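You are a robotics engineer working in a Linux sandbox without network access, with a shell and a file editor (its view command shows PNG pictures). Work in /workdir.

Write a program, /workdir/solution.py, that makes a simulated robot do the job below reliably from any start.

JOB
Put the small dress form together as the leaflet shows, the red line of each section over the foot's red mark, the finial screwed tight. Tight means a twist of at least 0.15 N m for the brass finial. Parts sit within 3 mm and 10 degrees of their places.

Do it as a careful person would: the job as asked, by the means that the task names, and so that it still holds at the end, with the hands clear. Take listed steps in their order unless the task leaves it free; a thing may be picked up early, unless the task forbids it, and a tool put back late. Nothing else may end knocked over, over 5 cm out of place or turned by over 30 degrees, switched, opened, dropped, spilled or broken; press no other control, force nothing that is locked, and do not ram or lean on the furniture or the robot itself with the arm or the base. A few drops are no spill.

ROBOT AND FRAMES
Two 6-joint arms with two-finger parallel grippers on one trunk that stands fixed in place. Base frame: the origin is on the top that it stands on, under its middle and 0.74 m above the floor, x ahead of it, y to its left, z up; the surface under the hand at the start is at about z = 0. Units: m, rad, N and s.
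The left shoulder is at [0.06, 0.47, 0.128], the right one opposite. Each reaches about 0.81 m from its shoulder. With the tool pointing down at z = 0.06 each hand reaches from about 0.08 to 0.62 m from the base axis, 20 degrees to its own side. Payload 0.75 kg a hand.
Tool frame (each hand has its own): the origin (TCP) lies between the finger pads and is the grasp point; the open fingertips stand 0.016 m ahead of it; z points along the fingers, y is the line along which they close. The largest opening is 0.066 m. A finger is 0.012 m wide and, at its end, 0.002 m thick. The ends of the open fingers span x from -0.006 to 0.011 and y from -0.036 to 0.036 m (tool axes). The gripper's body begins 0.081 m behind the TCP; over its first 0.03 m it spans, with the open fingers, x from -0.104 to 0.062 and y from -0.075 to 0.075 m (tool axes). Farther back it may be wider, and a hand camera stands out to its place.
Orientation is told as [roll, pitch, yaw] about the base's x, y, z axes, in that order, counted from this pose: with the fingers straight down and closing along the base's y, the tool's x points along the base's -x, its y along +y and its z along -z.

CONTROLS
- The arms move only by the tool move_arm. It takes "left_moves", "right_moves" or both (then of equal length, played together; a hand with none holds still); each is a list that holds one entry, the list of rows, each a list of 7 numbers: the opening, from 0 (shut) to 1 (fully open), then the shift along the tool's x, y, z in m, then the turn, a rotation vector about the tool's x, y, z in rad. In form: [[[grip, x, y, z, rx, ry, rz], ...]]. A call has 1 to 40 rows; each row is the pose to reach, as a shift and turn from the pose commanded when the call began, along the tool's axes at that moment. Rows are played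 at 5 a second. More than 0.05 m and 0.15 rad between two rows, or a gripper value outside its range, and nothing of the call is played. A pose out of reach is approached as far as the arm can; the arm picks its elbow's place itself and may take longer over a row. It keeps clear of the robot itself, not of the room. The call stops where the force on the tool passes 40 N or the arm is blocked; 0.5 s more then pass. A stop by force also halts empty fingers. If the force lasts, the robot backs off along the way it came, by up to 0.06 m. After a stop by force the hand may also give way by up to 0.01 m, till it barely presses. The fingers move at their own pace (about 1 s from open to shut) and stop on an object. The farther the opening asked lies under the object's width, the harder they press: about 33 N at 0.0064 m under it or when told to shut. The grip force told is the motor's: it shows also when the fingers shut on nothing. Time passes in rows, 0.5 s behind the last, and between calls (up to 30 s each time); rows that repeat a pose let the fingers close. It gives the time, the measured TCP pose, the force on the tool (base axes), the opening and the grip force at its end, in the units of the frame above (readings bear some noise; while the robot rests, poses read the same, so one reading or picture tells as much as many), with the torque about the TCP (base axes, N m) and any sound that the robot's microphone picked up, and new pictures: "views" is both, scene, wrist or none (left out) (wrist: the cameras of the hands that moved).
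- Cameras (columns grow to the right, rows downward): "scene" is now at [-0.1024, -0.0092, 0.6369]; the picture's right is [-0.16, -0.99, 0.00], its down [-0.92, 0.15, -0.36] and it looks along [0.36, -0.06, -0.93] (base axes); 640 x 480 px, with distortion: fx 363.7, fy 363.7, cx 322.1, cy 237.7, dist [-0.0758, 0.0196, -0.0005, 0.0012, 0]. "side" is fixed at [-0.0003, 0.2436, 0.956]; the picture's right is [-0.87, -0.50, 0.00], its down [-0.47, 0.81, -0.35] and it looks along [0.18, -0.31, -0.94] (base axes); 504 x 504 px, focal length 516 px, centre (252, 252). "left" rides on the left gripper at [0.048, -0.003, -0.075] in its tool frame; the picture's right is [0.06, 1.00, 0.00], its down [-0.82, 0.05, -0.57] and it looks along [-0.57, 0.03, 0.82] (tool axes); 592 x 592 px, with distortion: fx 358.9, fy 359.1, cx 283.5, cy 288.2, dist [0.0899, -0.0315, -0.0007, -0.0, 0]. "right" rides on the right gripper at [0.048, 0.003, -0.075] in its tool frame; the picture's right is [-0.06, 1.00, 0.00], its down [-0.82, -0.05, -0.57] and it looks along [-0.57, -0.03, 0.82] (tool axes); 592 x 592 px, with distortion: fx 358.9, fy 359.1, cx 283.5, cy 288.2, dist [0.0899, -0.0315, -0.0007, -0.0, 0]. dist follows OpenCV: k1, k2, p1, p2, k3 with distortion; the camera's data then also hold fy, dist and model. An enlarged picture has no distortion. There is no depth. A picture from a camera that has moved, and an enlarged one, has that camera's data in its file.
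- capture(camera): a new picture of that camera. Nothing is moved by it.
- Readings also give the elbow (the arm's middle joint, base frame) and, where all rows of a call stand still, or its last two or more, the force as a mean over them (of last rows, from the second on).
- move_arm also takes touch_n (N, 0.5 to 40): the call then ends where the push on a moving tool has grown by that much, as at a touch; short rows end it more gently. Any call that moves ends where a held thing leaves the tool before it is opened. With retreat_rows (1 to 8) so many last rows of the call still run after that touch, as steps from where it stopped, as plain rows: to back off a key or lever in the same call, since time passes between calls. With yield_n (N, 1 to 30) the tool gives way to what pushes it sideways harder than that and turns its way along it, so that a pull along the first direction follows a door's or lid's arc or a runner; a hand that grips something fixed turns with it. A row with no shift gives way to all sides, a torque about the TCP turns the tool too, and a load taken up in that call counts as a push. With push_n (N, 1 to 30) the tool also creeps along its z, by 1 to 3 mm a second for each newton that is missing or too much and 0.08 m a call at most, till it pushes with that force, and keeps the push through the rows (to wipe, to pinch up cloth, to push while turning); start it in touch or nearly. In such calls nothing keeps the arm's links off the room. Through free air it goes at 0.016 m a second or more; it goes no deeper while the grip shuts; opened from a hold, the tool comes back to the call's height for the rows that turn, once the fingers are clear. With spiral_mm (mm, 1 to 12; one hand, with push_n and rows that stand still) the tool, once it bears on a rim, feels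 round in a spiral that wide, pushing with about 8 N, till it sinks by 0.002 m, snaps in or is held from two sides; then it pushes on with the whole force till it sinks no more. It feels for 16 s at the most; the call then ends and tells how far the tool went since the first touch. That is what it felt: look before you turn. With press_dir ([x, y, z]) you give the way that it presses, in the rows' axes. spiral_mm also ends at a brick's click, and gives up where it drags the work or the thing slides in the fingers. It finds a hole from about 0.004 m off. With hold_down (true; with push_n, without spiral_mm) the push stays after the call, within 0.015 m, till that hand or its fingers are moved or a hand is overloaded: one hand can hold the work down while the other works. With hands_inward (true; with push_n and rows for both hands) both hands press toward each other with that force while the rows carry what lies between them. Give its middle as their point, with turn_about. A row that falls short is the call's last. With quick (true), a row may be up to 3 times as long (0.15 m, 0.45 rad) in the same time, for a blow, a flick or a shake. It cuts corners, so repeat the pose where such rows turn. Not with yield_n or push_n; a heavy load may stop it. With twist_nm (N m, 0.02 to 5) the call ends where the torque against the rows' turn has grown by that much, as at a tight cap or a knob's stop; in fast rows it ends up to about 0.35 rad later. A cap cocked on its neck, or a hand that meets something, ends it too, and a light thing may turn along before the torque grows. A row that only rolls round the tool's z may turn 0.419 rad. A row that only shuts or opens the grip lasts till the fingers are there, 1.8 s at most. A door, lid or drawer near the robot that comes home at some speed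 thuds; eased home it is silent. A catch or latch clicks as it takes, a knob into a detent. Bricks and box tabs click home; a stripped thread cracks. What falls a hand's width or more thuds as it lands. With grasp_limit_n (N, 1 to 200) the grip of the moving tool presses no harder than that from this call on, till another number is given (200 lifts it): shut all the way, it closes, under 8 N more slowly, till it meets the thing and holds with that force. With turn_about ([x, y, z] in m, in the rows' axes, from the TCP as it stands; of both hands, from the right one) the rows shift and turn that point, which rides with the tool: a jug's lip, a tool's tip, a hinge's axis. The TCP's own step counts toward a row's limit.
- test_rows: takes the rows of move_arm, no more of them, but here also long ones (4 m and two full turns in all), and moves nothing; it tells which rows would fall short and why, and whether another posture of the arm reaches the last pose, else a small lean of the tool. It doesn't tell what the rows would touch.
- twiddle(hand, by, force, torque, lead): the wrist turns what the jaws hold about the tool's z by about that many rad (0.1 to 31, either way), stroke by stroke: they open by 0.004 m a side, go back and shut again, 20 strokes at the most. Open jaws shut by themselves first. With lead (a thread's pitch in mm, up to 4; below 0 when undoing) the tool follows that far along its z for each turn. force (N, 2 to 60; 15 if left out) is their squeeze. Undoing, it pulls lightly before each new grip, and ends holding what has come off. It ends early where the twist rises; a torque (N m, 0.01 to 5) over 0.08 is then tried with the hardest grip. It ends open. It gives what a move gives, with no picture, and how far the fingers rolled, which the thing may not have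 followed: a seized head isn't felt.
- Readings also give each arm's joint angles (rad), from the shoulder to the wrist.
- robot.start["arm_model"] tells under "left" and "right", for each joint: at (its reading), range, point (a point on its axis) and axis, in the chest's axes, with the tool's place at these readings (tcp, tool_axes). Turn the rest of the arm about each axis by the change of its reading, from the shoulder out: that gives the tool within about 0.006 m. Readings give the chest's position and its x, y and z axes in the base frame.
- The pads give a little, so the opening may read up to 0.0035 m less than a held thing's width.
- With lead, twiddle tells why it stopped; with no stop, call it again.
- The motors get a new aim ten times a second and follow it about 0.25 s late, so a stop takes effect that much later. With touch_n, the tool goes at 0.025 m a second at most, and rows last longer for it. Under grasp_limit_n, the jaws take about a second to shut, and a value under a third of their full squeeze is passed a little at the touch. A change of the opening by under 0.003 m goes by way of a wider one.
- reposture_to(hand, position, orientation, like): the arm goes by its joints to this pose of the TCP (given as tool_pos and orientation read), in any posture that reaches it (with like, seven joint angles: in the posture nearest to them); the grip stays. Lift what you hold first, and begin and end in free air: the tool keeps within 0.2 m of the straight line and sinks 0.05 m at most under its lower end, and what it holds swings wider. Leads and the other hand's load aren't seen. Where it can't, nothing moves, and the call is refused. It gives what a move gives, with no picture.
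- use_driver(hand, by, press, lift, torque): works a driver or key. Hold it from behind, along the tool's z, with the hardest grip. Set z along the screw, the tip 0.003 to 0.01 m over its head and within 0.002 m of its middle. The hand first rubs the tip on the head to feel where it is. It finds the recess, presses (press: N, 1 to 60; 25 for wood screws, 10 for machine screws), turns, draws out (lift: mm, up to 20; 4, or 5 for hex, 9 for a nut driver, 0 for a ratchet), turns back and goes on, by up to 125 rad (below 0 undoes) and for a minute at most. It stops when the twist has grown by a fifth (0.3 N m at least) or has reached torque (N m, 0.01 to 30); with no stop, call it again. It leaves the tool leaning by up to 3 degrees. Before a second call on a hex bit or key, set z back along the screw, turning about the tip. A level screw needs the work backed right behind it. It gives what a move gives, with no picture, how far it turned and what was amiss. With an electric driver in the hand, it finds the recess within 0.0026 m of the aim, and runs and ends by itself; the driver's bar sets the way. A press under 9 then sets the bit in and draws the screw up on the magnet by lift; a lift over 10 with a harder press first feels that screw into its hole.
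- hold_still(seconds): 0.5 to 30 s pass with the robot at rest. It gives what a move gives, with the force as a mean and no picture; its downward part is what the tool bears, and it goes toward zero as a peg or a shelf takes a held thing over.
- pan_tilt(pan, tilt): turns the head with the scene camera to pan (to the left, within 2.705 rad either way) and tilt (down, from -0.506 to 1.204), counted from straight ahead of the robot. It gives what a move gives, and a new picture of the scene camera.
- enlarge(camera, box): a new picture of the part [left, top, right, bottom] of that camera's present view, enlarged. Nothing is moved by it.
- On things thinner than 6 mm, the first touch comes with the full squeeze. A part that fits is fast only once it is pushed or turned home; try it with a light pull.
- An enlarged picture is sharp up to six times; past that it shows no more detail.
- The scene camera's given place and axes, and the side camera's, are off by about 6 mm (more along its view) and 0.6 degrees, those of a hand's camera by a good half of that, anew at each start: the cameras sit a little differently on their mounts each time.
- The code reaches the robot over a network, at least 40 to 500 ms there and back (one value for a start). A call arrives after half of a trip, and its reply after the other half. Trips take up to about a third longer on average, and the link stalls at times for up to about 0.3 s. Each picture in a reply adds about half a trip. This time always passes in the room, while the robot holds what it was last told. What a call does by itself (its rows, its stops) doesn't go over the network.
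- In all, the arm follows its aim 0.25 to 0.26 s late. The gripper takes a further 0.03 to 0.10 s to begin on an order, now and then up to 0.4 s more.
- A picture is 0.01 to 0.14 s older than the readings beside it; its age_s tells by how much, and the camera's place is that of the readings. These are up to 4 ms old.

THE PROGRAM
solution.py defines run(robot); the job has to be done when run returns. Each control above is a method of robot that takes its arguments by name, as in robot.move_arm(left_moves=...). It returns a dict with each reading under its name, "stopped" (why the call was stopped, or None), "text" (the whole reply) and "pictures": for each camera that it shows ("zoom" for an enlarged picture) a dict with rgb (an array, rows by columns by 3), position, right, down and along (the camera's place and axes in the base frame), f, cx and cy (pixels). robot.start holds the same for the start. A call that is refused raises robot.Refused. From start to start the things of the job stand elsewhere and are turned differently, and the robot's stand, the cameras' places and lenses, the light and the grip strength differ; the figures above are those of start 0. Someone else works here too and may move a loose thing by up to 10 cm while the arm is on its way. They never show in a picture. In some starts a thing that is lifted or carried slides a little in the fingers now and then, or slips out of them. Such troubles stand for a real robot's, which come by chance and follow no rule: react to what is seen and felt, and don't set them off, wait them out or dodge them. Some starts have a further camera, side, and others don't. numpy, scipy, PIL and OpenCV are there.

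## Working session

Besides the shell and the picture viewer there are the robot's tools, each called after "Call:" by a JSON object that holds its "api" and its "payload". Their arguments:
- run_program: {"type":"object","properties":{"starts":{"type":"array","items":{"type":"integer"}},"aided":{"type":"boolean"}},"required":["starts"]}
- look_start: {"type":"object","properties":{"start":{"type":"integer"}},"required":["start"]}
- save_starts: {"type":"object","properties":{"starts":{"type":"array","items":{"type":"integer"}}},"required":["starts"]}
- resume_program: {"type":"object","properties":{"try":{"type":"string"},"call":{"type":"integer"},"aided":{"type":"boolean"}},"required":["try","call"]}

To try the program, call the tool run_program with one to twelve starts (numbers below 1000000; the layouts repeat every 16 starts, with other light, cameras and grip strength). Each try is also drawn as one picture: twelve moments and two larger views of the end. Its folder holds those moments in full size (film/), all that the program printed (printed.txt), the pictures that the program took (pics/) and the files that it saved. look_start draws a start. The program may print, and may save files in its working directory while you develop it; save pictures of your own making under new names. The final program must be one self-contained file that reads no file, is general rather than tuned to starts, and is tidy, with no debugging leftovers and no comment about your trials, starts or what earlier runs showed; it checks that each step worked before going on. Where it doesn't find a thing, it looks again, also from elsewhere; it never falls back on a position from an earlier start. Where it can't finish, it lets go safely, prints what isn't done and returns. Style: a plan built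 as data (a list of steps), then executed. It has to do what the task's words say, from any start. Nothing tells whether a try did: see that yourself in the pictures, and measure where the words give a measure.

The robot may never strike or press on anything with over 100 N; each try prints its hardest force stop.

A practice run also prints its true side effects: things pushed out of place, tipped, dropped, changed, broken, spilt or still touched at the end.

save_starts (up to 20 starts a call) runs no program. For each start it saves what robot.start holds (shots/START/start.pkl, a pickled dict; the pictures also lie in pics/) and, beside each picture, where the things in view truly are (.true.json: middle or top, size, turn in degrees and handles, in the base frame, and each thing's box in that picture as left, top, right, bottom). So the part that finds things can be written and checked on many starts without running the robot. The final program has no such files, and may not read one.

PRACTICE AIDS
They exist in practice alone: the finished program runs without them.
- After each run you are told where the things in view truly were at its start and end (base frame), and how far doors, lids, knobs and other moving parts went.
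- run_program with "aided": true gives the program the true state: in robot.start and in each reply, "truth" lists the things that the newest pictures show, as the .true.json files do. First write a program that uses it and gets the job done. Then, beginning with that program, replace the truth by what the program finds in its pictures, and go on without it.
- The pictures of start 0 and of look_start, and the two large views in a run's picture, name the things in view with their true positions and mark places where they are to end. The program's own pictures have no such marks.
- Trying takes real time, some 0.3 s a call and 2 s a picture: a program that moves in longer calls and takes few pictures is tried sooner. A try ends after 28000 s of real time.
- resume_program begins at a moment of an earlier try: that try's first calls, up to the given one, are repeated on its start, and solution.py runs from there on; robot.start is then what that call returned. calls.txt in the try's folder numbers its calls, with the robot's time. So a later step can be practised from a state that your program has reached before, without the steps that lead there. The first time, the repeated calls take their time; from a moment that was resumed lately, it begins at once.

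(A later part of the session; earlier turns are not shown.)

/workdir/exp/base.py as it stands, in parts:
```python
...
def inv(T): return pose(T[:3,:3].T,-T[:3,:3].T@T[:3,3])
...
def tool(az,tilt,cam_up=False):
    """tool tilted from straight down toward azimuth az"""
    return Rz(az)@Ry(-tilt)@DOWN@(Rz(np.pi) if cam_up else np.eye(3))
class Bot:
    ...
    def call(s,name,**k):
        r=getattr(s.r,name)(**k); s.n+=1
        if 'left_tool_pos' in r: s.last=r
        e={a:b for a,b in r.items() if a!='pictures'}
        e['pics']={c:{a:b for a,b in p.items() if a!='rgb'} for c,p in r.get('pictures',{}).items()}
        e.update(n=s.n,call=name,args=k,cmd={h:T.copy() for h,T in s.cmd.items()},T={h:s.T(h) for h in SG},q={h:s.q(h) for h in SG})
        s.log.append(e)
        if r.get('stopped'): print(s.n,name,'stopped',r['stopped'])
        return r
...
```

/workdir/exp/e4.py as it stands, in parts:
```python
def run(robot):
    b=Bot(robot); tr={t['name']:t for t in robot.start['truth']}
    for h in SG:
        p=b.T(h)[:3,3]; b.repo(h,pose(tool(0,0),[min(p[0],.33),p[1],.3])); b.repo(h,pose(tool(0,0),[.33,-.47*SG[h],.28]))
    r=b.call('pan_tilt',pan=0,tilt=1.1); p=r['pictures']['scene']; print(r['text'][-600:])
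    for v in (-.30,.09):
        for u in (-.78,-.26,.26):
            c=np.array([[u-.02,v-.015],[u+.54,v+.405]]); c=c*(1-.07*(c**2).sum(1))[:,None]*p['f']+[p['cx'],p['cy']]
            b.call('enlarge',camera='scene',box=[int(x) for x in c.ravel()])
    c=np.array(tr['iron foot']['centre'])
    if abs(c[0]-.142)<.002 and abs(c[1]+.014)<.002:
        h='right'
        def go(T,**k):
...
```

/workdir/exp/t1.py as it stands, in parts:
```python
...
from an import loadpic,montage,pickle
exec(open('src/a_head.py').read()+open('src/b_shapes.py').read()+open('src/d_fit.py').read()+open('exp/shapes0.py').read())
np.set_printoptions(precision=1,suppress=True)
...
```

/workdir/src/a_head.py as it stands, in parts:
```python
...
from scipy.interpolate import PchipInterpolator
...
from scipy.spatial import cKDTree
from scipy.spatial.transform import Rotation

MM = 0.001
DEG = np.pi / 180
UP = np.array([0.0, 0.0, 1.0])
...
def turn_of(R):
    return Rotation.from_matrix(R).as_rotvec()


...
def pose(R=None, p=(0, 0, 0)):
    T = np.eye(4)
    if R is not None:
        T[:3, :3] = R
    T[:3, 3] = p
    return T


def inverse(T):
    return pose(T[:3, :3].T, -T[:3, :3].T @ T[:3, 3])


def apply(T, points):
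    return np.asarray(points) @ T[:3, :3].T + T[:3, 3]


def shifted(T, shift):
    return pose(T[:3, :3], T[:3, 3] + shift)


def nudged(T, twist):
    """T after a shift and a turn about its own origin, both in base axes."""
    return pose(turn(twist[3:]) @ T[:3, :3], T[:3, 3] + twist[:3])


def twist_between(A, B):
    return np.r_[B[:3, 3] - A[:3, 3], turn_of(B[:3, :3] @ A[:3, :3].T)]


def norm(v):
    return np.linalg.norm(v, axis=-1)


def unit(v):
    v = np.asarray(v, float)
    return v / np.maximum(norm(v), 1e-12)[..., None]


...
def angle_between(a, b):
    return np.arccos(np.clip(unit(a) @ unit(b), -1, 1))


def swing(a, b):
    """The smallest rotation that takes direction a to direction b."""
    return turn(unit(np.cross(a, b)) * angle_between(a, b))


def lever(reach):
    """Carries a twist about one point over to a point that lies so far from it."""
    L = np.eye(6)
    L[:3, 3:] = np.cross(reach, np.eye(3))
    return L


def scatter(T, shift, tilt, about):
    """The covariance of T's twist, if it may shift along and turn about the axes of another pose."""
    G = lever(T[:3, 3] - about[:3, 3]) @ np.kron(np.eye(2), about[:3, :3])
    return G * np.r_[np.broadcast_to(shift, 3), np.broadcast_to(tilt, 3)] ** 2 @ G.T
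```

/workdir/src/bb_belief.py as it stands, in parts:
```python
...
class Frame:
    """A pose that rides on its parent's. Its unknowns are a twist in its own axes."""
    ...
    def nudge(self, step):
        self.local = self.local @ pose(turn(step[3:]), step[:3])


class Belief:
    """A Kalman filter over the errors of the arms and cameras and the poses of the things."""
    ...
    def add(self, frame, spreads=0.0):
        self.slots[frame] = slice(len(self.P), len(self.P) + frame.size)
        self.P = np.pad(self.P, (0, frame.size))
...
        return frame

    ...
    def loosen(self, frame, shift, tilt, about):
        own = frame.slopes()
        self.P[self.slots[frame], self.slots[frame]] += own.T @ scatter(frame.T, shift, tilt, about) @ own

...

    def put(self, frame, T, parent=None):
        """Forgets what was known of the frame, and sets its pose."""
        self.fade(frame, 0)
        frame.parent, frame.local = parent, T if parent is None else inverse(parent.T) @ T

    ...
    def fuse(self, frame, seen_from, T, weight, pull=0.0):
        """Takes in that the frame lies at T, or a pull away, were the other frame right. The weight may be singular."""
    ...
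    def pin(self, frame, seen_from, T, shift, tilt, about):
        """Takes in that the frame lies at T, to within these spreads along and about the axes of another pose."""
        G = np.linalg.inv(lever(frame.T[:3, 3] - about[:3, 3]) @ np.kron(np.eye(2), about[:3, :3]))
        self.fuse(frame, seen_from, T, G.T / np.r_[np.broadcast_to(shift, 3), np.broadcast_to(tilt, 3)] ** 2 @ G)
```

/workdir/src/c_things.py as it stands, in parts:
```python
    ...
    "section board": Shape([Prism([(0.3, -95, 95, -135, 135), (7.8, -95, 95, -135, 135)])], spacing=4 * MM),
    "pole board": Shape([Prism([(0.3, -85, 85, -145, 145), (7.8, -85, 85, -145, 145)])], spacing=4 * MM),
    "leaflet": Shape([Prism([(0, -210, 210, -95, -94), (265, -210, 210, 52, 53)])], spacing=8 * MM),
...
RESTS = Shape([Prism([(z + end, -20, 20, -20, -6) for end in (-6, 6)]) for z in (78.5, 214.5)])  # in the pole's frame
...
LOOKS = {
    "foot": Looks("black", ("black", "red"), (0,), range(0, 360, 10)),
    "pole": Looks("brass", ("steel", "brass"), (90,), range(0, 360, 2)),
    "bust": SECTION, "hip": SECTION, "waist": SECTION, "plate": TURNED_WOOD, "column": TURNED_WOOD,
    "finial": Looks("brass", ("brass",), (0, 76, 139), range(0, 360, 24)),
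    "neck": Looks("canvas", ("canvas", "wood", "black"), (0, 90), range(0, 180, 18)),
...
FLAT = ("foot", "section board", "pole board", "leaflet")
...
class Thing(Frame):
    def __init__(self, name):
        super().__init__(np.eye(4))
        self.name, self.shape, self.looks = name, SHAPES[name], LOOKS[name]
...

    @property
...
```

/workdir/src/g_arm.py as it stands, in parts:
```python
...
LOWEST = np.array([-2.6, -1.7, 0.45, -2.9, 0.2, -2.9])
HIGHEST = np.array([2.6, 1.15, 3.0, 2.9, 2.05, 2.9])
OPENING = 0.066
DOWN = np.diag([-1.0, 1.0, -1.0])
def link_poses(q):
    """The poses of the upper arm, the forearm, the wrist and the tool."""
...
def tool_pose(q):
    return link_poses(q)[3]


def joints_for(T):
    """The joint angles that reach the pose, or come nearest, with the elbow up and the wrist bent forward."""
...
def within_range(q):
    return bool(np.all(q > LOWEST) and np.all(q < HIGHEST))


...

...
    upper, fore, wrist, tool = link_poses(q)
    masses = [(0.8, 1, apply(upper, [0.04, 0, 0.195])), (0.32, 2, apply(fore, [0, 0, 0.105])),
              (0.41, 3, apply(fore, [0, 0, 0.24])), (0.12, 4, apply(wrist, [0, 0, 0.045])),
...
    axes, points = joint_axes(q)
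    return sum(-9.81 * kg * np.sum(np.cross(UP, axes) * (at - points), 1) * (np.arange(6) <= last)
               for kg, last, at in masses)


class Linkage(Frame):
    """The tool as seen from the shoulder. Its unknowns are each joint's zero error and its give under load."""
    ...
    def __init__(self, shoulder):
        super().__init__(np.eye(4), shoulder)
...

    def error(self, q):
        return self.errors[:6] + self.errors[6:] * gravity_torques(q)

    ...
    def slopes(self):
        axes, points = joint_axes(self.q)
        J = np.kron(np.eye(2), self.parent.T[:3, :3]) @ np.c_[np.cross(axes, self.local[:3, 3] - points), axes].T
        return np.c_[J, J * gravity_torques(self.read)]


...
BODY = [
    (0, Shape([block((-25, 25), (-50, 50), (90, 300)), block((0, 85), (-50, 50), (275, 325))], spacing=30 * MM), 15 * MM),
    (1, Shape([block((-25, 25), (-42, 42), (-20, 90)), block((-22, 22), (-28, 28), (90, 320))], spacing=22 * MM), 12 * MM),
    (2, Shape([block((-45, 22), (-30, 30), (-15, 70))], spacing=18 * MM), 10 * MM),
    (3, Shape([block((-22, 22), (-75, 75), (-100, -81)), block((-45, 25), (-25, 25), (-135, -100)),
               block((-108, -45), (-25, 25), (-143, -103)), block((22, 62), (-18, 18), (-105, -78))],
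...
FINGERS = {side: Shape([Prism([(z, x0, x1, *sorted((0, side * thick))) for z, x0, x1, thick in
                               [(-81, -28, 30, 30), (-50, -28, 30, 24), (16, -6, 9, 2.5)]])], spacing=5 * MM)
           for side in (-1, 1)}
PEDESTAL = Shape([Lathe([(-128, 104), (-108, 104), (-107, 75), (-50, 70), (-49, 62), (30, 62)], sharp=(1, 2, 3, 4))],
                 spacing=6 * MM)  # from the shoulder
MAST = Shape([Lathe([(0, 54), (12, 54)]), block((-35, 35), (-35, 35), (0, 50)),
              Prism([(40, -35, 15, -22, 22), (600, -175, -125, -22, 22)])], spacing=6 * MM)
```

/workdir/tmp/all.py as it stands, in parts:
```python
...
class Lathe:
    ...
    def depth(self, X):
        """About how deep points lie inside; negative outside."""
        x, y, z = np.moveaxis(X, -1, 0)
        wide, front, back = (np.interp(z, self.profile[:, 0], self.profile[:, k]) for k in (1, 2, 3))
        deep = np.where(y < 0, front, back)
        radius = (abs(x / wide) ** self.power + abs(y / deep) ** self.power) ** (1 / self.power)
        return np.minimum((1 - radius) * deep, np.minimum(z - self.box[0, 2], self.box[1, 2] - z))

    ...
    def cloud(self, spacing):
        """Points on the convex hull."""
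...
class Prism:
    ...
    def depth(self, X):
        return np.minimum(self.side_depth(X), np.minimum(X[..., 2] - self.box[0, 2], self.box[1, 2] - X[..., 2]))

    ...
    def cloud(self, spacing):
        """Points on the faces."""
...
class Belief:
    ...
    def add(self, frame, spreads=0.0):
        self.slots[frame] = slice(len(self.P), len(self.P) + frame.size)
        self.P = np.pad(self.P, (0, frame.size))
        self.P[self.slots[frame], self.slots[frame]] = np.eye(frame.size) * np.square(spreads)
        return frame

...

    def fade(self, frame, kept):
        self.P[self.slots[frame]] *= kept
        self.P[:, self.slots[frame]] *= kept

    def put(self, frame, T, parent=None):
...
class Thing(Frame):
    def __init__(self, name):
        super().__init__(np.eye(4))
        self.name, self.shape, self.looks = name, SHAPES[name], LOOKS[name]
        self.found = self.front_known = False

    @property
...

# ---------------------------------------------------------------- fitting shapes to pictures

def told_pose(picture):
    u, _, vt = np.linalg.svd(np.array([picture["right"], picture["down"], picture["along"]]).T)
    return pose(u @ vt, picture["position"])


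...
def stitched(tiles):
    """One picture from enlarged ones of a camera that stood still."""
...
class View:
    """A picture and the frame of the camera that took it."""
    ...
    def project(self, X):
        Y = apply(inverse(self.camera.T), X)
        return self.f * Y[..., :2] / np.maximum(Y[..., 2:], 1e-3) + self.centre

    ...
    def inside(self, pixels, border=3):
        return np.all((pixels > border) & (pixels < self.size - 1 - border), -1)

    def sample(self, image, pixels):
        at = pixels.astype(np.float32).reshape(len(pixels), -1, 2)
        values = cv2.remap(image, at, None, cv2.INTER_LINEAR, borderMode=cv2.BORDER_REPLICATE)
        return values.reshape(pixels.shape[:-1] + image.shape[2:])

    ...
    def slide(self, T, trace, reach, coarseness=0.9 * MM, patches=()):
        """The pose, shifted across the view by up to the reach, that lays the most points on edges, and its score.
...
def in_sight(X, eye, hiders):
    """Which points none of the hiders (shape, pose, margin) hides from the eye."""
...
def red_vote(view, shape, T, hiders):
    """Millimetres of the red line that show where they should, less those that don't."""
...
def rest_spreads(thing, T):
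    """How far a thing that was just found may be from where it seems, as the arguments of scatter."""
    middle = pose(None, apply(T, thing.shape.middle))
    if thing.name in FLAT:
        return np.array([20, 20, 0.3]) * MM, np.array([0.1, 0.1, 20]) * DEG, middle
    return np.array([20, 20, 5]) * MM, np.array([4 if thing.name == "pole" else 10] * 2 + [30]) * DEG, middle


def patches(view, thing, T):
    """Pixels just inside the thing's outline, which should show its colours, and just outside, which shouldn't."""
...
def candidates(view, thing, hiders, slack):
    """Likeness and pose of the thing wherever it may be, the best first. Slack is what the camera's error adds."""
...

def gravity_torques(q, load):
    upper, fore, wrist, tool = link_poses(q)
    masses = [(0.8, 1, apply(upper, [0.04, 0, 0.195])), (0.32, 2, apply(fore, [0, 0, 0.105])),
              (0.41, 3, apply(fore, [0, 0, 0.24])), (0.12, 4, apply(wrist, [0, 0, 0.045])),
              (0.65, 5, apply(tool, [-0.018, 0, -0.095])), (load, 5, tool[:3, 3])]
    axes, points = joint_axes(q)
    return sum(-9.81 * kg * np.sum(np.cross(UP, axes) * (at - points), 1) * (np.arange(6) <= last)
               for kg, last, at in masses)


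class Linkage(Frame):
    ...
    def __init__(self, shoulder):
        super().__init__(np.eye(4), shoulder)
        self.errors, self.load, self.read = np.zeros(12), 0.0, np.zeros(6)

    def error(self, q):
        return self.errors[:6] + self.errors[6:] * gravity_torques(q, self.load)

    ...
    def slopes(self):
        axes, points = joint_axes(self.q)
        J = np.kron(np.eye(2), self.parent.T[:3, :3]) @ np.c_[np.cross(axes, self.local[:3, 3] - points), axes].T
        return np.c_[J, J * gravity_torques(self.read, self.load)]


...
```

View /workdir/tmp/m.png

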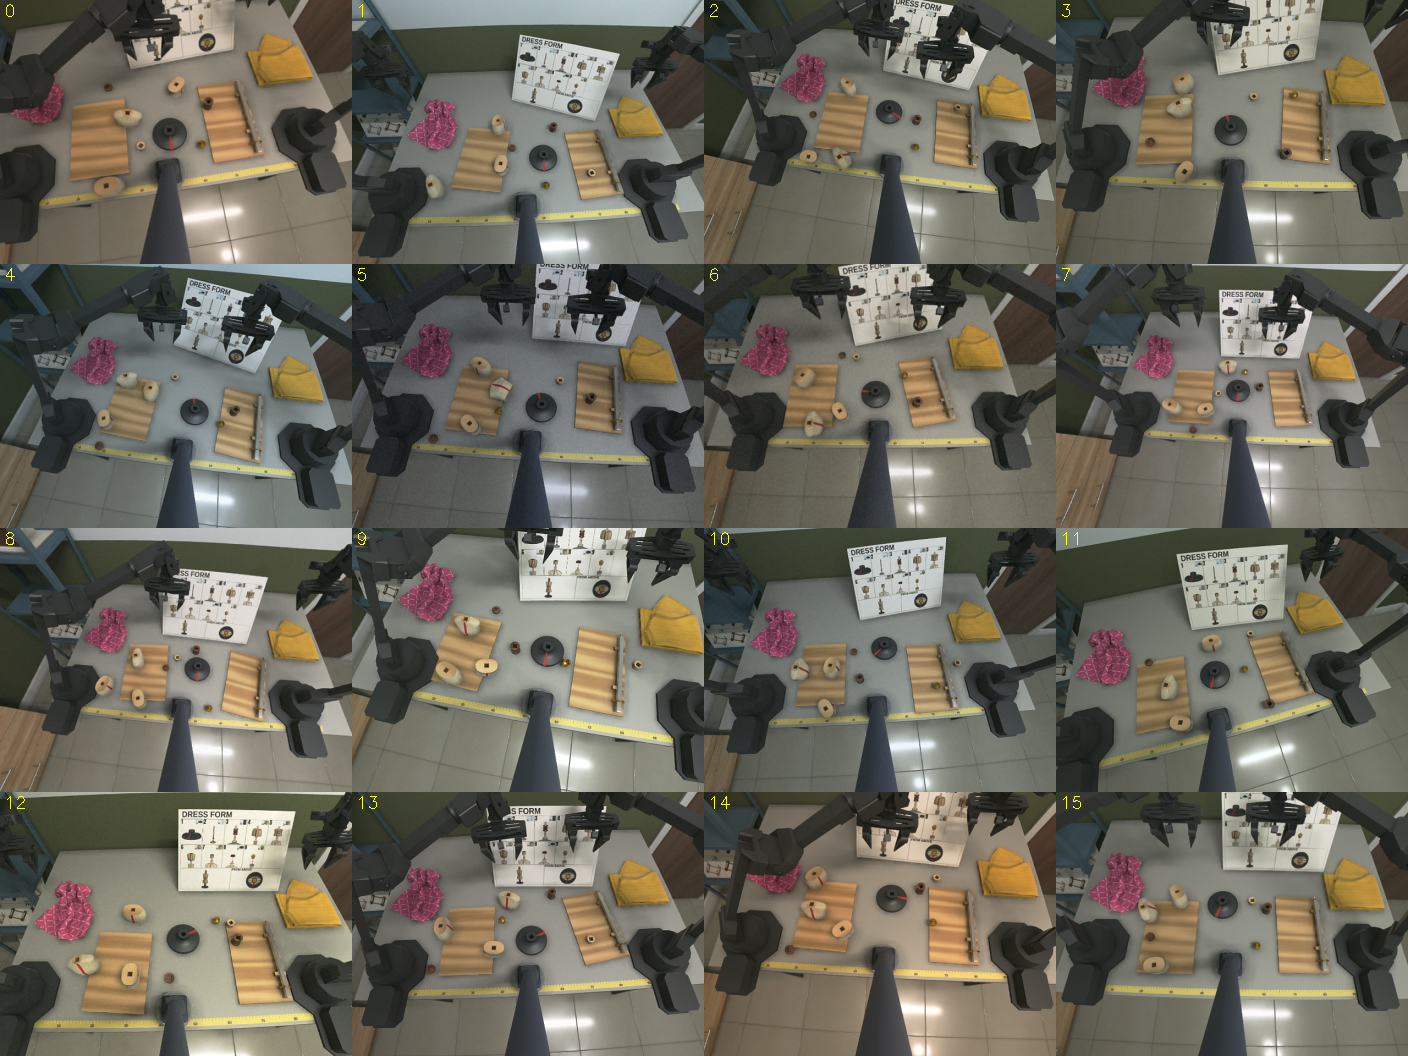

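```bash
cd /workdir && export LC_ALL=C OMP_NUM_THREADS=1 && python - <<'E'
import re
p='src/g_arm.py'; s=open(p).read()
s=s.replace("def gravity_torques(q, load):","def gravity_torques(q):")
s=s.replace("(0.65, 5, apply(tool, [-0.018, 0, -0.095])), (load, 5, tool[:3, 3])]","(0.65, 5, apply(tool, [-0.018, 0, -0.095]))]")
s=s.replace("self.errors, self.load, self.read = np.zeros(12), 0.0, np.zeros(6)","self.errors, self.read, self.q = np.zeros(12), np.zeros(6), np.zeros(6)")
s=s.replace("gravity_torques(q, self.load)","gravity_torques(q)").replace("gravity_torques(self.read, self.load)","gravity_torques(self.read)")
open(p,'w').write(s)
p='src/a_head.py'; s=open(p).read()
s=s.replace("from scipy.spatial import cKDTree\n","from scipy.sparse.csgraph import dijkstra\nfrom scipy.spatial import cKDTree\n")
open(p,'w').write(s)
E
cat > src/h_hand.py <<'E'


# ---------------------------------------------------------------- moving a hand

class Trouble(Exception):
    """Something didn't go as planned."""


class Servos:
    """Learns how far the joints come to rest off their aims.

    Each has a droop, a give under load and a friction, and for either direction a rest that holds only near by.
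    """

    def __init__(self):
        self.terms = np.c_[[0, 0.2, 0.22, 0, 0, 0], [0, 0.12, 0.04, 0.5, 0.4, 0], [0.26, 0.75, 0.4, 0.15, 0.18, 0.33],
                           np.zeros((6, 2))] * DEG
        self.P = np.tile(np.diag([0.2, 0.08, 0.15, 0.2, 0.2]) ** 2 * DEG ** 2, (6, 1, 1))

    @staticmethod
    def factors(q, ways):
        return np.c_[np.ones(6), gravity_torques(q), -ways, (1 + ways) / 2, (1 - ways) / 2]

    def lag(self, q, ways):
        return np.sum(self.terms * self.factors(q, ways), 1)

    def travel(self, kept):
        scale = np.array([1, 1, 1, kept, kept])
        self.terms *= scale
        self.P = self.P * np.outer(scale, scale) + np.diag([0.05, 0, 0, 0.2, 0.2]) ** 2 * DEG ** 2 * (1 - kept ** 2)

    def learn(self, q, ways, lag):
        for joint, h in enumerate(self.factors(q, ways)):
            if abs(ways[joint]) == 1:
                P = self.P[joint] + np.diag(h * [0, 0, 0, 1, 1]) * (0.1 * DEG) ** 2
                gain = P @ h / (h @ P @ h + (0.03 * DEG) ** 2)
                self.terms[joint] += gain * (lag[joint] - h @ self.terms[joint])
                self.P[joint] = P - np.outer(gain, h @ P)


def between(A, B, t):
    return nudged(A, t * twist_between(A, B))


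def apart(A, B, arm=0.1):
    """How far two poses differ, in m, with a turn counted at this distance."""
    twist = twist_between(A, B)
    return np.hypot(norm(twist[:3]), arm * norm(twist[3:]))


def paced(line, pace):
    """Joint angles, a set for each row, that run along the line from rest to rest."""
    poses = [tool_pose(q) for q in line]
    steps = [max(apart(A, B, 0.28) / (0.032 * pace), abs(change).max() / 0.13, 1e-9)
             for A, B, change in zip(poses, poses[1:], np.diff(line, axis=0))]
    run = np.r_[0, np.cumsum(steps)]
    speeds = np.arange(1, int(run[-1]) + 5)
    speeds = np.minimum(np.minimum(speeds, speeds[::-1]), 3)
    return np.stack([np.interp(np.cumsum(speeds) / speeds.sum() * run[-1], run, angles) for angles in line.T], 1)


class Hand:
    SLACK = np.r_[[0.4 * MM] * 3, [0.08 * DEG] * 3]

    def __init__(self, cell, side):
        self.cell, self.side, start, add = cell, side, cell.robot.start, cell.belief.add
        self.outward = 1 if side == "left" else -1
        self.base = pose(None, start["chest position"] + np.array(start["arm_model"][side]["point"][1]))
        self.shoulder = add(Frame(self.base), np.r_[[5 * MM] * 3, [0.6 * DEG] * 3])
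        self.linkage = add(Linkage(self.shoulder), np.r_[[2.0] * 6, 0, 0.07, 0.07, 0.4, 0.4, 0.4] * DEG)
        self.tool = add(Frame(np.eye(4), self.linkage), self.SLACK)
        self.mount = inverse(self.read_pose(start)) @ told_pose(start["pictures"][side])
        self.camera = add(Frame(self.mount, self.tool), np.r_[[3.5 * MM] * 3, [0.35 * DEG] * 3])
        self.servos, self.ways, self.held = Servos(), np.zeros(6), None
        self.grip, self.aim, self.aim_known = 1.0, self.read_pose(start), False
        self.rest = pose(DOWN, self.base[:3, 3] + [0.27, 0, 0.15])
        self.read(start)

    def read_pose(self, reply):
        R = Rotation.from_euler("xyz", reply[f"{self.side}_orientation"]).as_matrix()
        return pose(R @ DOWN, reply[f"{self.side}_tool_pos"])

    def read(self, reply):
        self.width = reply[f"{self.side}_grip_width"]
        read = joints_for(inverse(self.base) @ self.read_pose(reply))
        kept = np.exp(-norm(read - self.linkage.read) / 0.4)
        self.linkage.read = read
        self.linkage.nudge(0)
        self.cell.belief.fade(self.tool, kept, self.SLACK)
        self.tool.local = between(np.eye(4), self.tool.local, kept)

    @property
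    def q(self):
        return self.linkage.q

    @property
    def T(self):
        return self.tool.T

    def joints(self, T):
        """The true joint angles for a true pose of the tool, or None where it is out of reach."""
        q = joints_for(inverse(self.shoulder.T) @ T @ inverse(self.tool.local))
        return q if within_range(q - self.linkage.errors[:6]) and within_range(q) else None

    def line(self, A, B, step=8 * MM):
        """The joint angles along a straight line, or None where the arm can't follow it."""
        line = [self.joints(between(A, B, t)) for t in np.linspace(0, 1, int(apart(A, B) / step) + 2)]
        if all(q is not None for q in line) and abs(np.diff(line, axis=0)).max() < 0.25 + 12 * step:
            return np.array(line)

    def pieces(self, q, opening):
        """The shape, the pose and the margin of each piece of the arm, the fingers last."""
        links = [self.shoulder.T @ T for T in link_poses(q)]
        return ([(shape, links[link], margin) for link, shape, margin in BODY]
                + [(shape, links[3] @ pose(None, (0, side * opening / 2, 0)), 2 * MM) for side, shape in FINGERS.items()])

    def aim_for(self, q, ways):
        read = q - self.linkage.error(q)
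        return self.base @ tool_pose(read - self.servos.lag(read, ways))

    def lose_aim(self):
        """After a call that chose its own end, the commanded pose can only be guessed."""
        self.aim, self.aim_known = self.aim_for(self.q, 0 * self.ways), False

    def regain_aim(self):
        if not self.aim_known:
            aim = self.aim_for(self.q, 0 * self.ways)
            orientation = Rotation.from_matrix(aim[:3, :3] @ DOWN).as_euler("xyz")
            like = np.insert(self.linkage.read * [-self.outward, 1, 1, -self.outward, 1, -self.outward], 2, 0)
            self.cell.call("reposture_to", hand=self.side, position=aim[:3, 3].tolist(),
                           orientation=orientation.tolist(), like=like.tolist())
            self.aim, self.aim_known = aim, True

    def play(self, aims, **options):
        for part in np.array_split(aims, (len(aims) + 39) // 40):
            rows = [[self.grip, *T[:3, 3].tolist(), *turn_of(T[:3, :3]).tolist()] for T in inverse(self.aim) @ part]
            reply = self.cell.call("move_arm", **{f"{self.side}_moves": [rows]}, **options)
            self.aim = part[-1]
            if reply["stopped"]:
                self.lose_aim()
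                raise Trouble(f"the {self.side} hand was {reply['stopped']}")

    def follow(self, lines, pace=1.0, free=True, **options):
        """Moves along lines of true joint angles, each joint led by its friction and at last left without strain."""
        path, ways, aims = np.vstack([paced(line, pace) for line in lines]), np.zeros(6), []
        if free:
            self.servos.travel(np.exp(-norm(path[-1] - self.q) / 0.4))
        for before, q in zip([self.q, *path], path):
            ways = np.clip(ways + (q - before) / (0.04 * DEG), -1, 1)
            aims.append(self.aim_for(q, ways))
        self.ways = ways
        self.play(np.array(aims + aims[-1:] * 2 + [self.aim_for(path[-1], 0 * ways)]), **options)
        if free:
            self.servos.learn(self.linkage.read, ways, self.linkage.read - joints_for(inverse(self.base) @ aims[-1]))

    def glide(self, T, pace=0.4, **options):
        """Moves straight to the pose."""
        goal, line = self.joints(T), self.line(self.T, T)
        if goal is None:
            raise Trouble(f"the {self.side} hand can't reach that far")
        if line is None and apart(self.T, T) > 30 * MM:
            raise Trouble(f"the {self.side} hand can't go straight there")
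        self.follow([np.linspace(self.q, goal, 4) if line is None else line], pace, **options)

    def settle(self, T, within=0.8 * MM, tries=5, **options):
        """Moves straight to the pose, and again till the readings agree with it."""
        for _ in range(tries):
            if apart(self.T, T) > within:
                self.glide(T, **options)

    def open_to(self, width):
        self.grip = float(np.clip(width / OPENING, 0, 1))
        self.play(np.array([self.aim] * 3))
E
python - <<'E'
p='/workdir/src/bb_belief.py'; s=open(p).read()
s=s.replace('''    def fade(self, frame, kept):
        self.P[self.slots[frame]] *= kept
        self.P[:, self.slots[frame]] *= kept
''','''    def fade(self, frame, kept, spreads=0.0):
        """Lets what is known of the frame give way to fresh errors of these spreads."""
        slot = self.slots[frame]
        self.P[slot] *= kept
        self.P[:, slot] *= kept
        self.P[slot, slot] += np.eye(frame.size) * np.square(spreads) * (1 - kept ** 2)
''')
s=s.replace('''        self.P[self.slots[frame], self.slots[frame]] = np.eye(frame.size) * np.square(spreads)
        return frame''','''        self.fade(frame, 0, spreads)
        return frame''')
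open(p,'w').write(s)
E
cat > src/i_room.py <<'E'


# ---------------------------------------------------------------- keeping clear

def strain(q):
    """A cost that grows as joints near their ends or the arm nears a singular posture."""
    if q is None:
        return np.inf
    return np.sum(np.exp((LOWEST - q) / 0.2) + np.exp((q - HIGHEST) / 0.1))


class Room:
    """Everything that one hand has to keep off. Poses, by name, may stand in for those of things; None leaves one out."""
    FAR = 45 * MM

    def __init__(self, cell, hand, **poses):
        self.hand, self.cell = hand, cell
        solids = [(t.shape, poses.get(t.name, t.T)) for t in cell.found() if "board" not in t.name and t is not hand.held]
        solids += cell.fixtures()
        solids += [piece[:2] for other in cell.hands if other is not hand for piece in other.pieces(other.q, other.width)]
        clouds = [apply(T, shape.cloud) for shape, T in solids if T is not None]
        self.tree = cKDTree(np.vstack(clouds + [cell.clutter]), balanced_tree=False, compact_nodes=False)

    def distance(self, X):
        return min(self.tree.query(X, distance_upper_bound=self.FAR)[0].min(), self.FAR)

    def height(self, X):
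        X = X[X[:, 2] < self.FAR + 10 * MM]
        return (X[:, 2] - self.cell.floor(X, 2 * MM)).min() if len(X) else self.FAR

    def gap(self, q, opening, load=None, grasping=False):
        """How much more than they must the arm and its load keep off everything, the arm itself included."""
        pieces = self.hand.pieces(q, opening) + ([(load.shape, self.hand.shoulder.T @ tool_pose(q) @ load.local, 2 * MM)]
                                                 if load else [])
        clouds, gap = [apply(T, shape.cloud[::len(shape.cloud) // 1500 + 1]) for shape, T, _ in pieces], self.FAR
        outer = np.vstack(clouds[3:])[::5]
        for shape, T, margin in pieces[:2]:
            if max(solid.depth(apply(inverse(T), outer)).max() for solid in shape.solids) > -margin:
                return -1.0
        for X, (shape, _, margin) in zip(clouds, pieces):
            height = self.height(X)
            if grasping and shape in FINGERS.values():
                gap = min(gap, 2 * (self.distance(X) - margin) if height > 0.7 * MM else -1.0)
            else:
                gap = min(gap, self.distance(X) - margin, height - margin)
        return gap

    def gap_along(self, A, B, opening):
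        line = self.hand.line(A, B, 18 * MM + apart(A, B) / 20)
        gap = -1.0 if line is None else self.FAR
        for q in [] if line is None else line:
            if gap > 0:
                gap = min(gap, self.gap(q, opening, grasping=True))
        return gap

    def standoff(self, T, opening):
        """The gap that is kept on the way between the tool's pose and the best place to come from, and that place."""
        back = unit(np.cross(T[:3, 1], UP))
        back *= np.sign(back @ (T[:3, 0] * 0.1 - T[:3, 2]))
        best = (-1.0, T)
        for rank, way in enumerate([-T[:3, 2] * 55 * MM, UP * 60 * MM, back * 50 * MM + UP * 8 * MM]):
            if best[0] < 5 * MM:
                gap = self.gap_along(T, shifted(T, way), opening) * 0.7 ** rank
                best = max(best, (gap, shifted(T, way)), key=lambda option: option[0])
        return best

    def route(self, goal, opening, load, margin):
        """Lines of joint angles to the goal that keep the margin, except near their ends."""
        hand, start, random = self.hand, self.hand.q, np.random.default_rng(0)
        reach = np.array([0.45, 0.45, 0.4, 0.15, 0.22, 0.12])
        ends = [(q, min(self.gap(q, opening, load), margin) - 2 * MM) for q in (start, goal)]

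        def free(q):
            needed = min(margin, *(gap + 0.12 * norm((q - end) * reach) for end, gap in ends))
            return self.gap(q, opening, load) > needed

        def passable(a, b):
            count = int(norm((a - b) * reach) / (8 * MM + margin / 2)) + 2
            return all(free(a + (b - a) * (k + 0.5) / count) for k in random.permutation(count))

        rest = hand.joints(hand.rest)
        nearby = [hand.joints(shifted(T, UP * rise + unit(hand.base[:3, 3] - T[:3, 3]) * inward))
                  for T in (hand.T, hand.shoulder.T @ tool_pose(goal))
                  for rise, inward in ((0.06, 0), (0.13, 0), (0.02, 0.07), (0.1, 0.12))]
        nodes, known = [start, goal], {}
        for spread in (0, 0.02, 0.04, 0.06, 0.09, 0.12):
            mixes = random.dirichlet([1, 1, 0.6], 30) @ [start, goal, rest] + random.normal(0, spread / reach, (30, 6))
            nodes += [q for q in (mixes if spread else nearby) if q is not None and within_range(q) and free(q)]
            cost = norm((np.array(nodes)[:, None] - nodes) * reach) + 0.05
            for _ in range(60):
                for (i, j), clear in known.items():
                    cost[i, j] = cost[j, i] = cost[i, j] if clear else 0
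                before, way = dijkstra(cost, indices=0, return_predecessors=True)[1], [1]
                while way[0] > 0:
                    way.insert(0, before[way[0]])
                if way[0] < 0:
                    break
                for i, j in zip(way, way[1:]):
                    if (i, j) not in known:
                        known[i, j] = passable(nodes[i], nodes[j])
                    if not known[i, j]:
                        break
                else:
                    return [np.linspace(nodes[i], nodes[j], 25) for i, j in zip(way, way[1:])]
        raise Trouble(f"the {hand.side} hand has no free way")
E
cat > src/j_cell.py <<'E'


# ---------------------------------------------------------------- the robot and what it knows of the table

class Cell:
    def __init__(self, robot):
        self.robot, self.belief = robot, Belief()
        self.things = {name: self.belief.add(Thing(name)) for name in LOOKS}
        self.foot, self.pole = self.things["foot"], self.things["pole"]
        self.hands = [Hand(self, side) for side in ("left", "right")]
        self.head = self.belief.add(Frame(np.eye(4)))
        self.scene = self.belief.add(Frame(np.eye(4), self.head), np.r_[[7 * MM] * 3, [0.7 * DEG] * 3])
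        self.lens, self.rests, self.clutter = None, None, np.zeros((0, 3))

    def call(self, control, **arguments):
        try:
            reply = getattr(self.robot, control)(**arguments)
        except self.robot.Refused as refusal:
            raise Trouble(f"{control} was refused: {refusal}") from refusal
        if "left_tool_pos" in reply:
            for hand in self.hands:
                hand.read(reply)
        return reply

    def found(self):
        return [thing for thing in self.things.values() if thing.found]

    def fixtures(self):
        """The shapes and poses of the robot's own posts and of the pole's rests."""
        rests = [] if self.rests is None else [(RESTS, self.things["pole board"].T @ self.rests)]
        return [(MAST, np.eye(4)), *rests] + [(PEDESTAL, hand.base) for hand in self.hands]

    def floor(self, X, grown=0.0):
        """The height of the table or of a board under each point."""
        z = np.zeros(len(X))
        for board in self.found():
            if "board" in board.name:
                z[np.all(abs(apply(inverse(board.T), X)[:, :2]) < board.shape.box[1, :2] + grown, 1)] = board.shape.height
        return z

    def flat_under(self, X):
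        """The height of the floor under these points, or None if a board's edge runs there."""
        low, high = self.floor(X, -3 * MM).min(), self.floor(X, 3 * MM).max()
        return low if low == high else None

    def hiders(self, view, thing=None):
        things = [(t.shape, t.T, 0.7 * MM) for t in self.found() if t is not thing and "board" not in t.name]
        arms = [(shape, T, margin + 2 * MM) for hand in self.hands
                for shape, T, margin in hand.pieces(hand.q, hand.width)[-2 if view.camera is hand.camera else 0:]]
        return things + arms + [(shape, T, MM) for shape, T in self.fixtures()]

    # pictures

    def aim_head(self):
        self.lens = self.call("pan_tilt", pan=0.0, tilt=1.1)["pictures"]["scene"]
        self.head.local = told_pose(self.lens)
        return View(self.lens, self.scene)

    def enlarged(self, corners):
        """The scene camera's picture between two corners, given as slopes to its axis."""
        bent = corners * (1 + self.lens["dist"][0] * np.sum(corners ** 2, 1))[:, None]
        box = bent * self.lens["f"] + [self.lens["cx"], self.lens["cy"]]
        size = np.array(self.lens["rgb"].shape[1::-1])
        box = np.clip(box + np.maximum(-box[0], 0) - np.maximum(box[1] - size, 0), 0, size)
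        picture = self.call("enlarge", camera="scene", box=box.ravel().astype(int).tolist())["pictures"]["zoom"]
        self.head.local = told_pose(picture)
        return picture

    def overview(self, columns, rows):
        """The table as the scene camera shows it, put together from so many enlarged pictures."""
        u, v = np.linspace(-0.78, 0.78, columns + 1), np.linspace(-0.3, 0.48, rows + 1)
        tiles = [self.enlarged(np.array([[u[i] - 0.02, v[k] - 0.015], [u[i + 1] + 0.02, v[k + 1] + 0.015]]))
                 for k in range(rows) for i in range(columns)]
        return View(stitched(tiles), self.scene)

    def close_up(self, *points):
        Y = apply(inverse(self.scene.T), np.array(points))
        slopes = Y[:, :2] / Y[:, 2:]
        half = np.array([4, 3]) * max(0.037, *((np.ptp(slopes, axis=0) + 0.16) / [8, 6]))
        return View(self.enlarged((slopes.min(0) + slopes.max(0)) / 2 + [-half, half]), self.scene)

    def capture(self, hand):
        return View(self.call("capture", camera=hand.side)["pictures"][hand.side], hand.camera)

    # what pictures tell

    def sight(self, view, thing, starts=()):
        """Measures the thing where it is believed to be. Tells whether it is there, or None if it isn't in sight."""
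        shape, prior, hiders = thing.shape, thing.T, self.hiders(view, thing)
        trace = view.trace(shape, prior, hiders)
        if len(trace) < 30:
            return None
        spot, extent = trace[:, 0].mean(0), norm(trace[:, 0].std(0))
        blur = (0.8 if "board" in thing.name else 0.25) * MM
        misfit = scatter(prior, blur, blur / extent, prior @ pose(None, spot))
        covariance = self.belief.covariance(thing, view.camera) + misfit
        doubt = self.belief.doubt(thing, view.camera, spot)
        sightings = []
        for T in [prior, *starts]:
            if doubt * view.scale(apply(T, spot)) > 2:
                T, _ = view.slide(T, trace, min(3 * doubt, 0.1), 0.7 * MM + doubt / 12,
                                  patches(view, thing, T) if doubt > 8 * MM else ())
            sightings.append(view.fit(shape, T, prior, covariance, hiders, (8, 5, 3, 2, 1.3, 1.3)[2 * (doubt < MM):]))
        best = max(sightings, key=lambda sighting: sighting.share)
        miss = twist_between(prior, best.T)
        if best.count < 20 or best.share < 0.45 or miss @ np.linalg.solve(covariance, miss) > 40:
            return False
        soften = np.linalg.inv(np.eye(6) + best.weight @ misfit)
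        self.belief.fuse(thing, view.camera, best.T, soften @ best.weight, soften @ best.pull)
        if len(shape.red):
            self.check_front(view, thing, hiders)
        return True

    def check_front(self, view, thing, hiders):
        """Adds up the evidence for the side that the red line is on, and turns the thing round if it is against."""
        turned = thing.T @ HALF_TURN
        thing.front += red_vote(view, thing.shape, thing.T, hiders) - red_vote(view, thing.shape, turned, hiders)
        if thing.front < -10 and thing.parent is None:
            self.place(view, thing, turned)
            thing.front *= -1

    def look(self, view, things=None):
        """Measures all these things that the picture shows, and returns those that are missing from it."""
        return [thing for thing in things or self.found() if thing.name != "leaflet" and self.sight(view, thing) is False]

    def place(self, view, thing, T):
        """Starts afresh with the thing lying where the picture shows it."""
        self.belief.put(thing, T)
        self.belief.loosen(thing, *rest_spreads(thing, T))
        sighting = view.fit(thing.shape, T, T, self.belief.covariance(thing, view.camera), self.hiders(view, thing), (2, 1.3))
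        misfit = scatter(T, *((0.01, 0.1) if thing.name == "leaflet" else (0.5 * MM, 2 * DEG)), T)
        self.belief.fuse(thing, view.camera, sighting.T, np.linalg.solve(np.eye(6) + sighting.weight @ misfit, sighting.weight))
        thing.found = True
        self.ground(thing)

    def ground(self, thing):
        """Takes in that a thing which stands upright on an even floor stands level on it."""
        T = thing.T
        z = 0.0 if thing.name in FLAT else self.flat_under(apply(T, thing.shape.cloud[thing.shape.cloud[:, 2] < MM]))
        if z is not None and angle_between(T[:3, 2], UP) < 20 * DEG and abs(T[2, 3] - z) < 15 * MM:
            level_pose = pose(swing(T[:3, 2], UP) @ T[:3, :3], [*T[:2, 3], z])
            self.belief.pin(thing, None, level_pose, [1, 1, 0.3 * MM], [0.3 * DEG, 0.3 * DEG, 10], pose(None, T[:3, 3]))

    def best_candidate(self, view, thing):
        def slack(T):
            G = lever(T[:3, 3] - view.eye)
            return G @ self.belief.covariance(view.camera) @ G.T

        return (candidates(view, thing, self.hiders(view, thing), slack) or [(0.0, None)])[0]

    def find(self, view, thing):
        """Searches the picture for the thing; a small or doubtful one is looked at again from close up."""
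        thing.found, thing.front = False, 0.0
        score, T = self.best_candidate(view, thing)
        if score > 0.3 and view.camera is self.scene and thing.name not in (*FLAT, "pole"):
            if score < 0.8 or not len(thing.shape.red):
                view = self.close_up(apply(T, thing.shape.middle))
                score, T = self.best_candidate(view, thing)
        if score > (0.25 if thing.name == "leaflet" else 0.5):
            self.place(view, thing, T)

    def find_clutter(self, view):
        """Notes large coloured patches that are none of the things, as heaps to keep off."""
        step = 8 * MM
        grid = np.stack(np.meshgrid(np.arange(0, 0.66, step), np.arange(-0.66, 0.66, step), [0.01]), -1)[:, :, 0]
        pixels = view.project(grid)
        coloured = (norm(view.sample(view.shades, pixels)[..., 1:]) > 0.25) & view.inside(pixels)
        coloured &= self.floor(grid.reshape(-1, 3), 15 * MM).reshape(coloured.shape) == 0
        heaps = cv2.morphologyEx(coloured.astype(np.uint8), cv2.MORPH_OPEN, np.ones((9, 9), np.uint8))
        near = cv2.dilate(heaps, np.ones((11, 11), np.uint8))
        spots = grid[(near > 0) & coloured]
        spots = spots[in_sight(spots, view.eye, self.hiders(view))]
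        self.clutter = np.vstack([spots + UP * rise for rise in (0, 0.015, 0.03)])
E
python - <<'E'
p='/workdir/src/c_things.py'; s=open(p).read()
s=s.replace("        self.found = self.front_known = False\n","        self.found, self.front = False, 0.0\n")
open(p,'w').write(s)
E
python - <<'E'
import pickle,glob
for k in range(16):
    s=pickle.load(open(f'/workdir/shots/{k}/start.pkl','rb')); p=s['pictures']['scene']
    print(k,p['f'],p.get('dist'),p['rgb'].shape,s['pictures']['left']['f'],s['pictures']['left']['rgb'].shape,s['chest position'],s['arm_model']['left']['point'][1],s['left_tool_pos'],s['right_tool_pos'])
E
python -c "
import json,glob
for f in sorted(glob.glob('/workdir/runs/007_start*/pics/005_scene.json'))+sorted(glob.glob('/workdir/runs/007_start13/pics/00[67]_zoom.json')): print(json.load(open(f)))"
```

```text
0 363.7 [-0.0758  0.0196 -0.0005  0.0012  0.    ] (480, 640, 3) 358.9 (592, 592, 3) [-0.0001, -0.0002, 0.1281] [0.06, 0.47, 0.0] [0.2899, 0.0118, 0.2191] [0.409, -0.3297, 0.2518]
1 306.9 [-0.0758  0.0196 -0.0005  0.0012  0.    ] (480, 640, 3) 358.9 (592, 592, 3) [0.0001, -0.0, 0.1282] [0.06, 0.47, 0.0] [0.3958, 0.4697, 0.2044] [0.3954, -0.4704, 0.2046]
2 295.5 [-0.0758  0.0196 -0.0005  0.0012  0.    ] (480, 640, 3) 358.9 (592, 592, 3) [-0.0002, -0.0, 0.1281] [0.06, 0.47, 0.0] [0.343, 0.0883, 0.2204] [0.2705, -0.1047, 0.2219]
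3 344.4 [-0.0758  0.0196 -0.0005  0.0012  0.    ] (480, 640, 3) 358.9 (592, 592, 3) [-0.0, -0.0001, 0.1281] [0.06, 0.47, 0.0] [0.3514, 0.0468, 0.2203] [0.3882, -0.404, 0.2774]
4 307.3 [-0.0758  0.0196 -0.0005  0.0012  0.    ] (480, 640, 3) 358.9 (592, 592, 3) [-0.0002, 0.0001, 0.1279] [0.06, 0.47, 0.0] [0.3392, 0.1023, 0.2212] [0.3198, -0.1528, 0.2224]
5 331.1 [-0.0758  0.0196 -0.0005  0.0012  0.    ] (480, 640, 3) 358.9 (592, 592, 3) [0.0, 0.0001, 0.1279] [0.06, 0.47, 0.0] [0.3454, 0.0798, 0.2205] [0.3173, -0.1581, 0.2224]
6 310.4 [-0.0758  0.0196 -0.0005  0.0012  0.    ] (480, 640, 3) 358.9 (592, 592, 3) [0.0, 0.0001, 0.128] [0.06, 0.47, 0.0] [0.3222, 0.1478, 0.2545] [0.3165, -0.1598, 0.2219]
7 266.2 [-0.0758  0.0196 -0.0005  0.0012  0.    ] (480, 640, 3) 358.9 (592, 592, 3) [-0.0002, 0.0, 0.1279] [0.06, 0.47, 0.0] [0.303, 0.1839, 0.3007] [0.3301, -0.129, 0.221]
8 280.3 [-0.0758  0.0196 -0.0005  0.0012  0.    ] (480, 640, 3) 358.9 (592, 592, 3) [0.0001, -0.0, 0.1279] [0.06, 0.47, 0.0] [0.3452, 0.0793, 0.2199] [0.3958, -0.4694, 0.2153]
9 360.6 [-0.0758  0.0196 -0.0005  0.0012  0.    ] (480, 640, 3) 358.9 (592, 592, 3) [-0.0001, 0.0001, 0.128] [0.06, 0.47, 0.0] [0.3439, 0.0863, 0.2576] [0.353, -0.2248, 0.2227]
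10 303.2 [-0.0758  0.0196 -0.0005  0.0012  0.    ] (480, 640, 3) 358.9 (592, 592, 3) [-0.0, 0.0002, 0.1279] [0.06, 0.47, 0.0] [0.3962, 0.4698, 0.24] [0.3779, -0.4675, 0.2447]
11 326.1 [-0.0758  0.0196 -0.0005  0.0012  0.    ] (480, 640, 3) 358.9 (592, 592, 3) [-0.0002, -0.0, 0.1279] [0.06, 0.47, 0.0] [0.3962, 0.4698, 0.2048] [0.3959, -0.4697, 0.2045]
12 364.1 [-0.0758  0.0196 -0.0005  0.0012  0.    ] (480, 640, 3) 358.9 (592, 592, 3) [-0.0002, 0.0, 0.1281] [0.06, 0.47, 0.0] [0.3959, 0.4701, 0.205] [0.396, -0.4696, 0.2046]
13 333.7 [-0.0758  0.0196 -0.0005  0.0012  0.    ] (480, 640, 3) 358.9 (592, 592, 3) [0.0, 0.0001, 0.1281] [0.06, 0.47, 0.0] [0.3483, 0.0644, 0.2202] [0.3692, -0.1967, 0.2222]
14 347.0 [-0.0758  0.0196 -0.0005  0.0012  0.    ] (480, 640, 3) 358.9 (592, 592, 3) [0.0001, -0.0002, 0.1281] [0.06, 0.47, 0.0] [0.2898, 0.0116, 0.2191] [0.3658, -0.2786, 0.2228]
15 338.8 [-0.0758  0.0196 -0.0005  0.0012  0.    ] (480, 640, 3) 358.9 (592, 592, 3) [-0.0001, 0.0, 0.1281] [0.06, 0.47, 0.0] [0.3209, 0.1499, 0.2222] [0.3372, -0.108, 0.2212]
{'position': [-0.0941, -0.0, 0.643], 'right': [0.0002, -1.0, 0.0], 'down': [-0.8906, -0.0002, -0.4548], 'along': [0.4548, 0.0001, -0.8906], 'f': 333.7, 'cx': 322.1, 'cy': 237.7, 'fy': 333.7, 'dist': [-0.0758, 0.0196, -0.0005, 0.0012, 0], 'model': 'radial', 'age_s': 0.114}
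{'position': [-0.0943, -0.0, 0.6429], 'right': [-0.0007, -1.0, 0.0], 'down': [-0.8911, 0.0007, -0.4537], 'along': [0.4537, -0.0003, -0.8911], 'f': 281.3, 'cx': 322.1, 'cy': 237.7, 'fy': 281.3, 'dist': [-0.0758, 0.0196, -0.0005, 0.0012, 0], 'model': 'radial', 'age_s': 0.038}
{'position': [-0.0943, 0.0001, 0.6429], 'right': [0.0024, -1.0, 0.0], 'down': [-0.8914, -0.0021, -0.4532], 'along': [0.4532, 0.0011, -0.8914], 'f': 280.4, 'cx': 322.1, 'cy': 237.7, 'fy': 280.4, 'dist': [-0.0758, 0.0196, -0.0005, 0.0012, 0], 'model': 'radial', 'age_s': 0.042}
{'position': [-0.0942, -0.0001, 0.643], 'right': [0.0, -1.0, 0.0], 'down': [-0.8909, 0.0, -0.4542], 'along': [0.4542, 0.0, -0.8909], 'f': 329.3, 'cx': 322.1, 'cy': 237.7, 'fy': 329.4, 'dist': [-0.0758, 0.0196, -0.0005, 0.0012, 0], 'model': 'radial', 'age_s': 0.035}
{'position': [-0.0941, -0.0, 0.643], 'right': [0.0002, -1.0, 0.0], 'down': [-0.8906, -0.0002, -0.4548], 'along': [0.4548, 0.0001, -0.8906], 'f': 1140.9, 'cx': 913.9, 'cy': 357.0, 'age_s': 0.113}
{'position': [-0.0941, -0.0, 0.643], 'right': [0.0003, -1.0, 0.0], 'down': [-0.8906, -0.0002, -0.4548], 'along': [0.4548, 0.0001, -0.8906], 'f': 1138.0, 'cx': 322.5, 'cy': 361.8, 'age_s': 0.113}
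```

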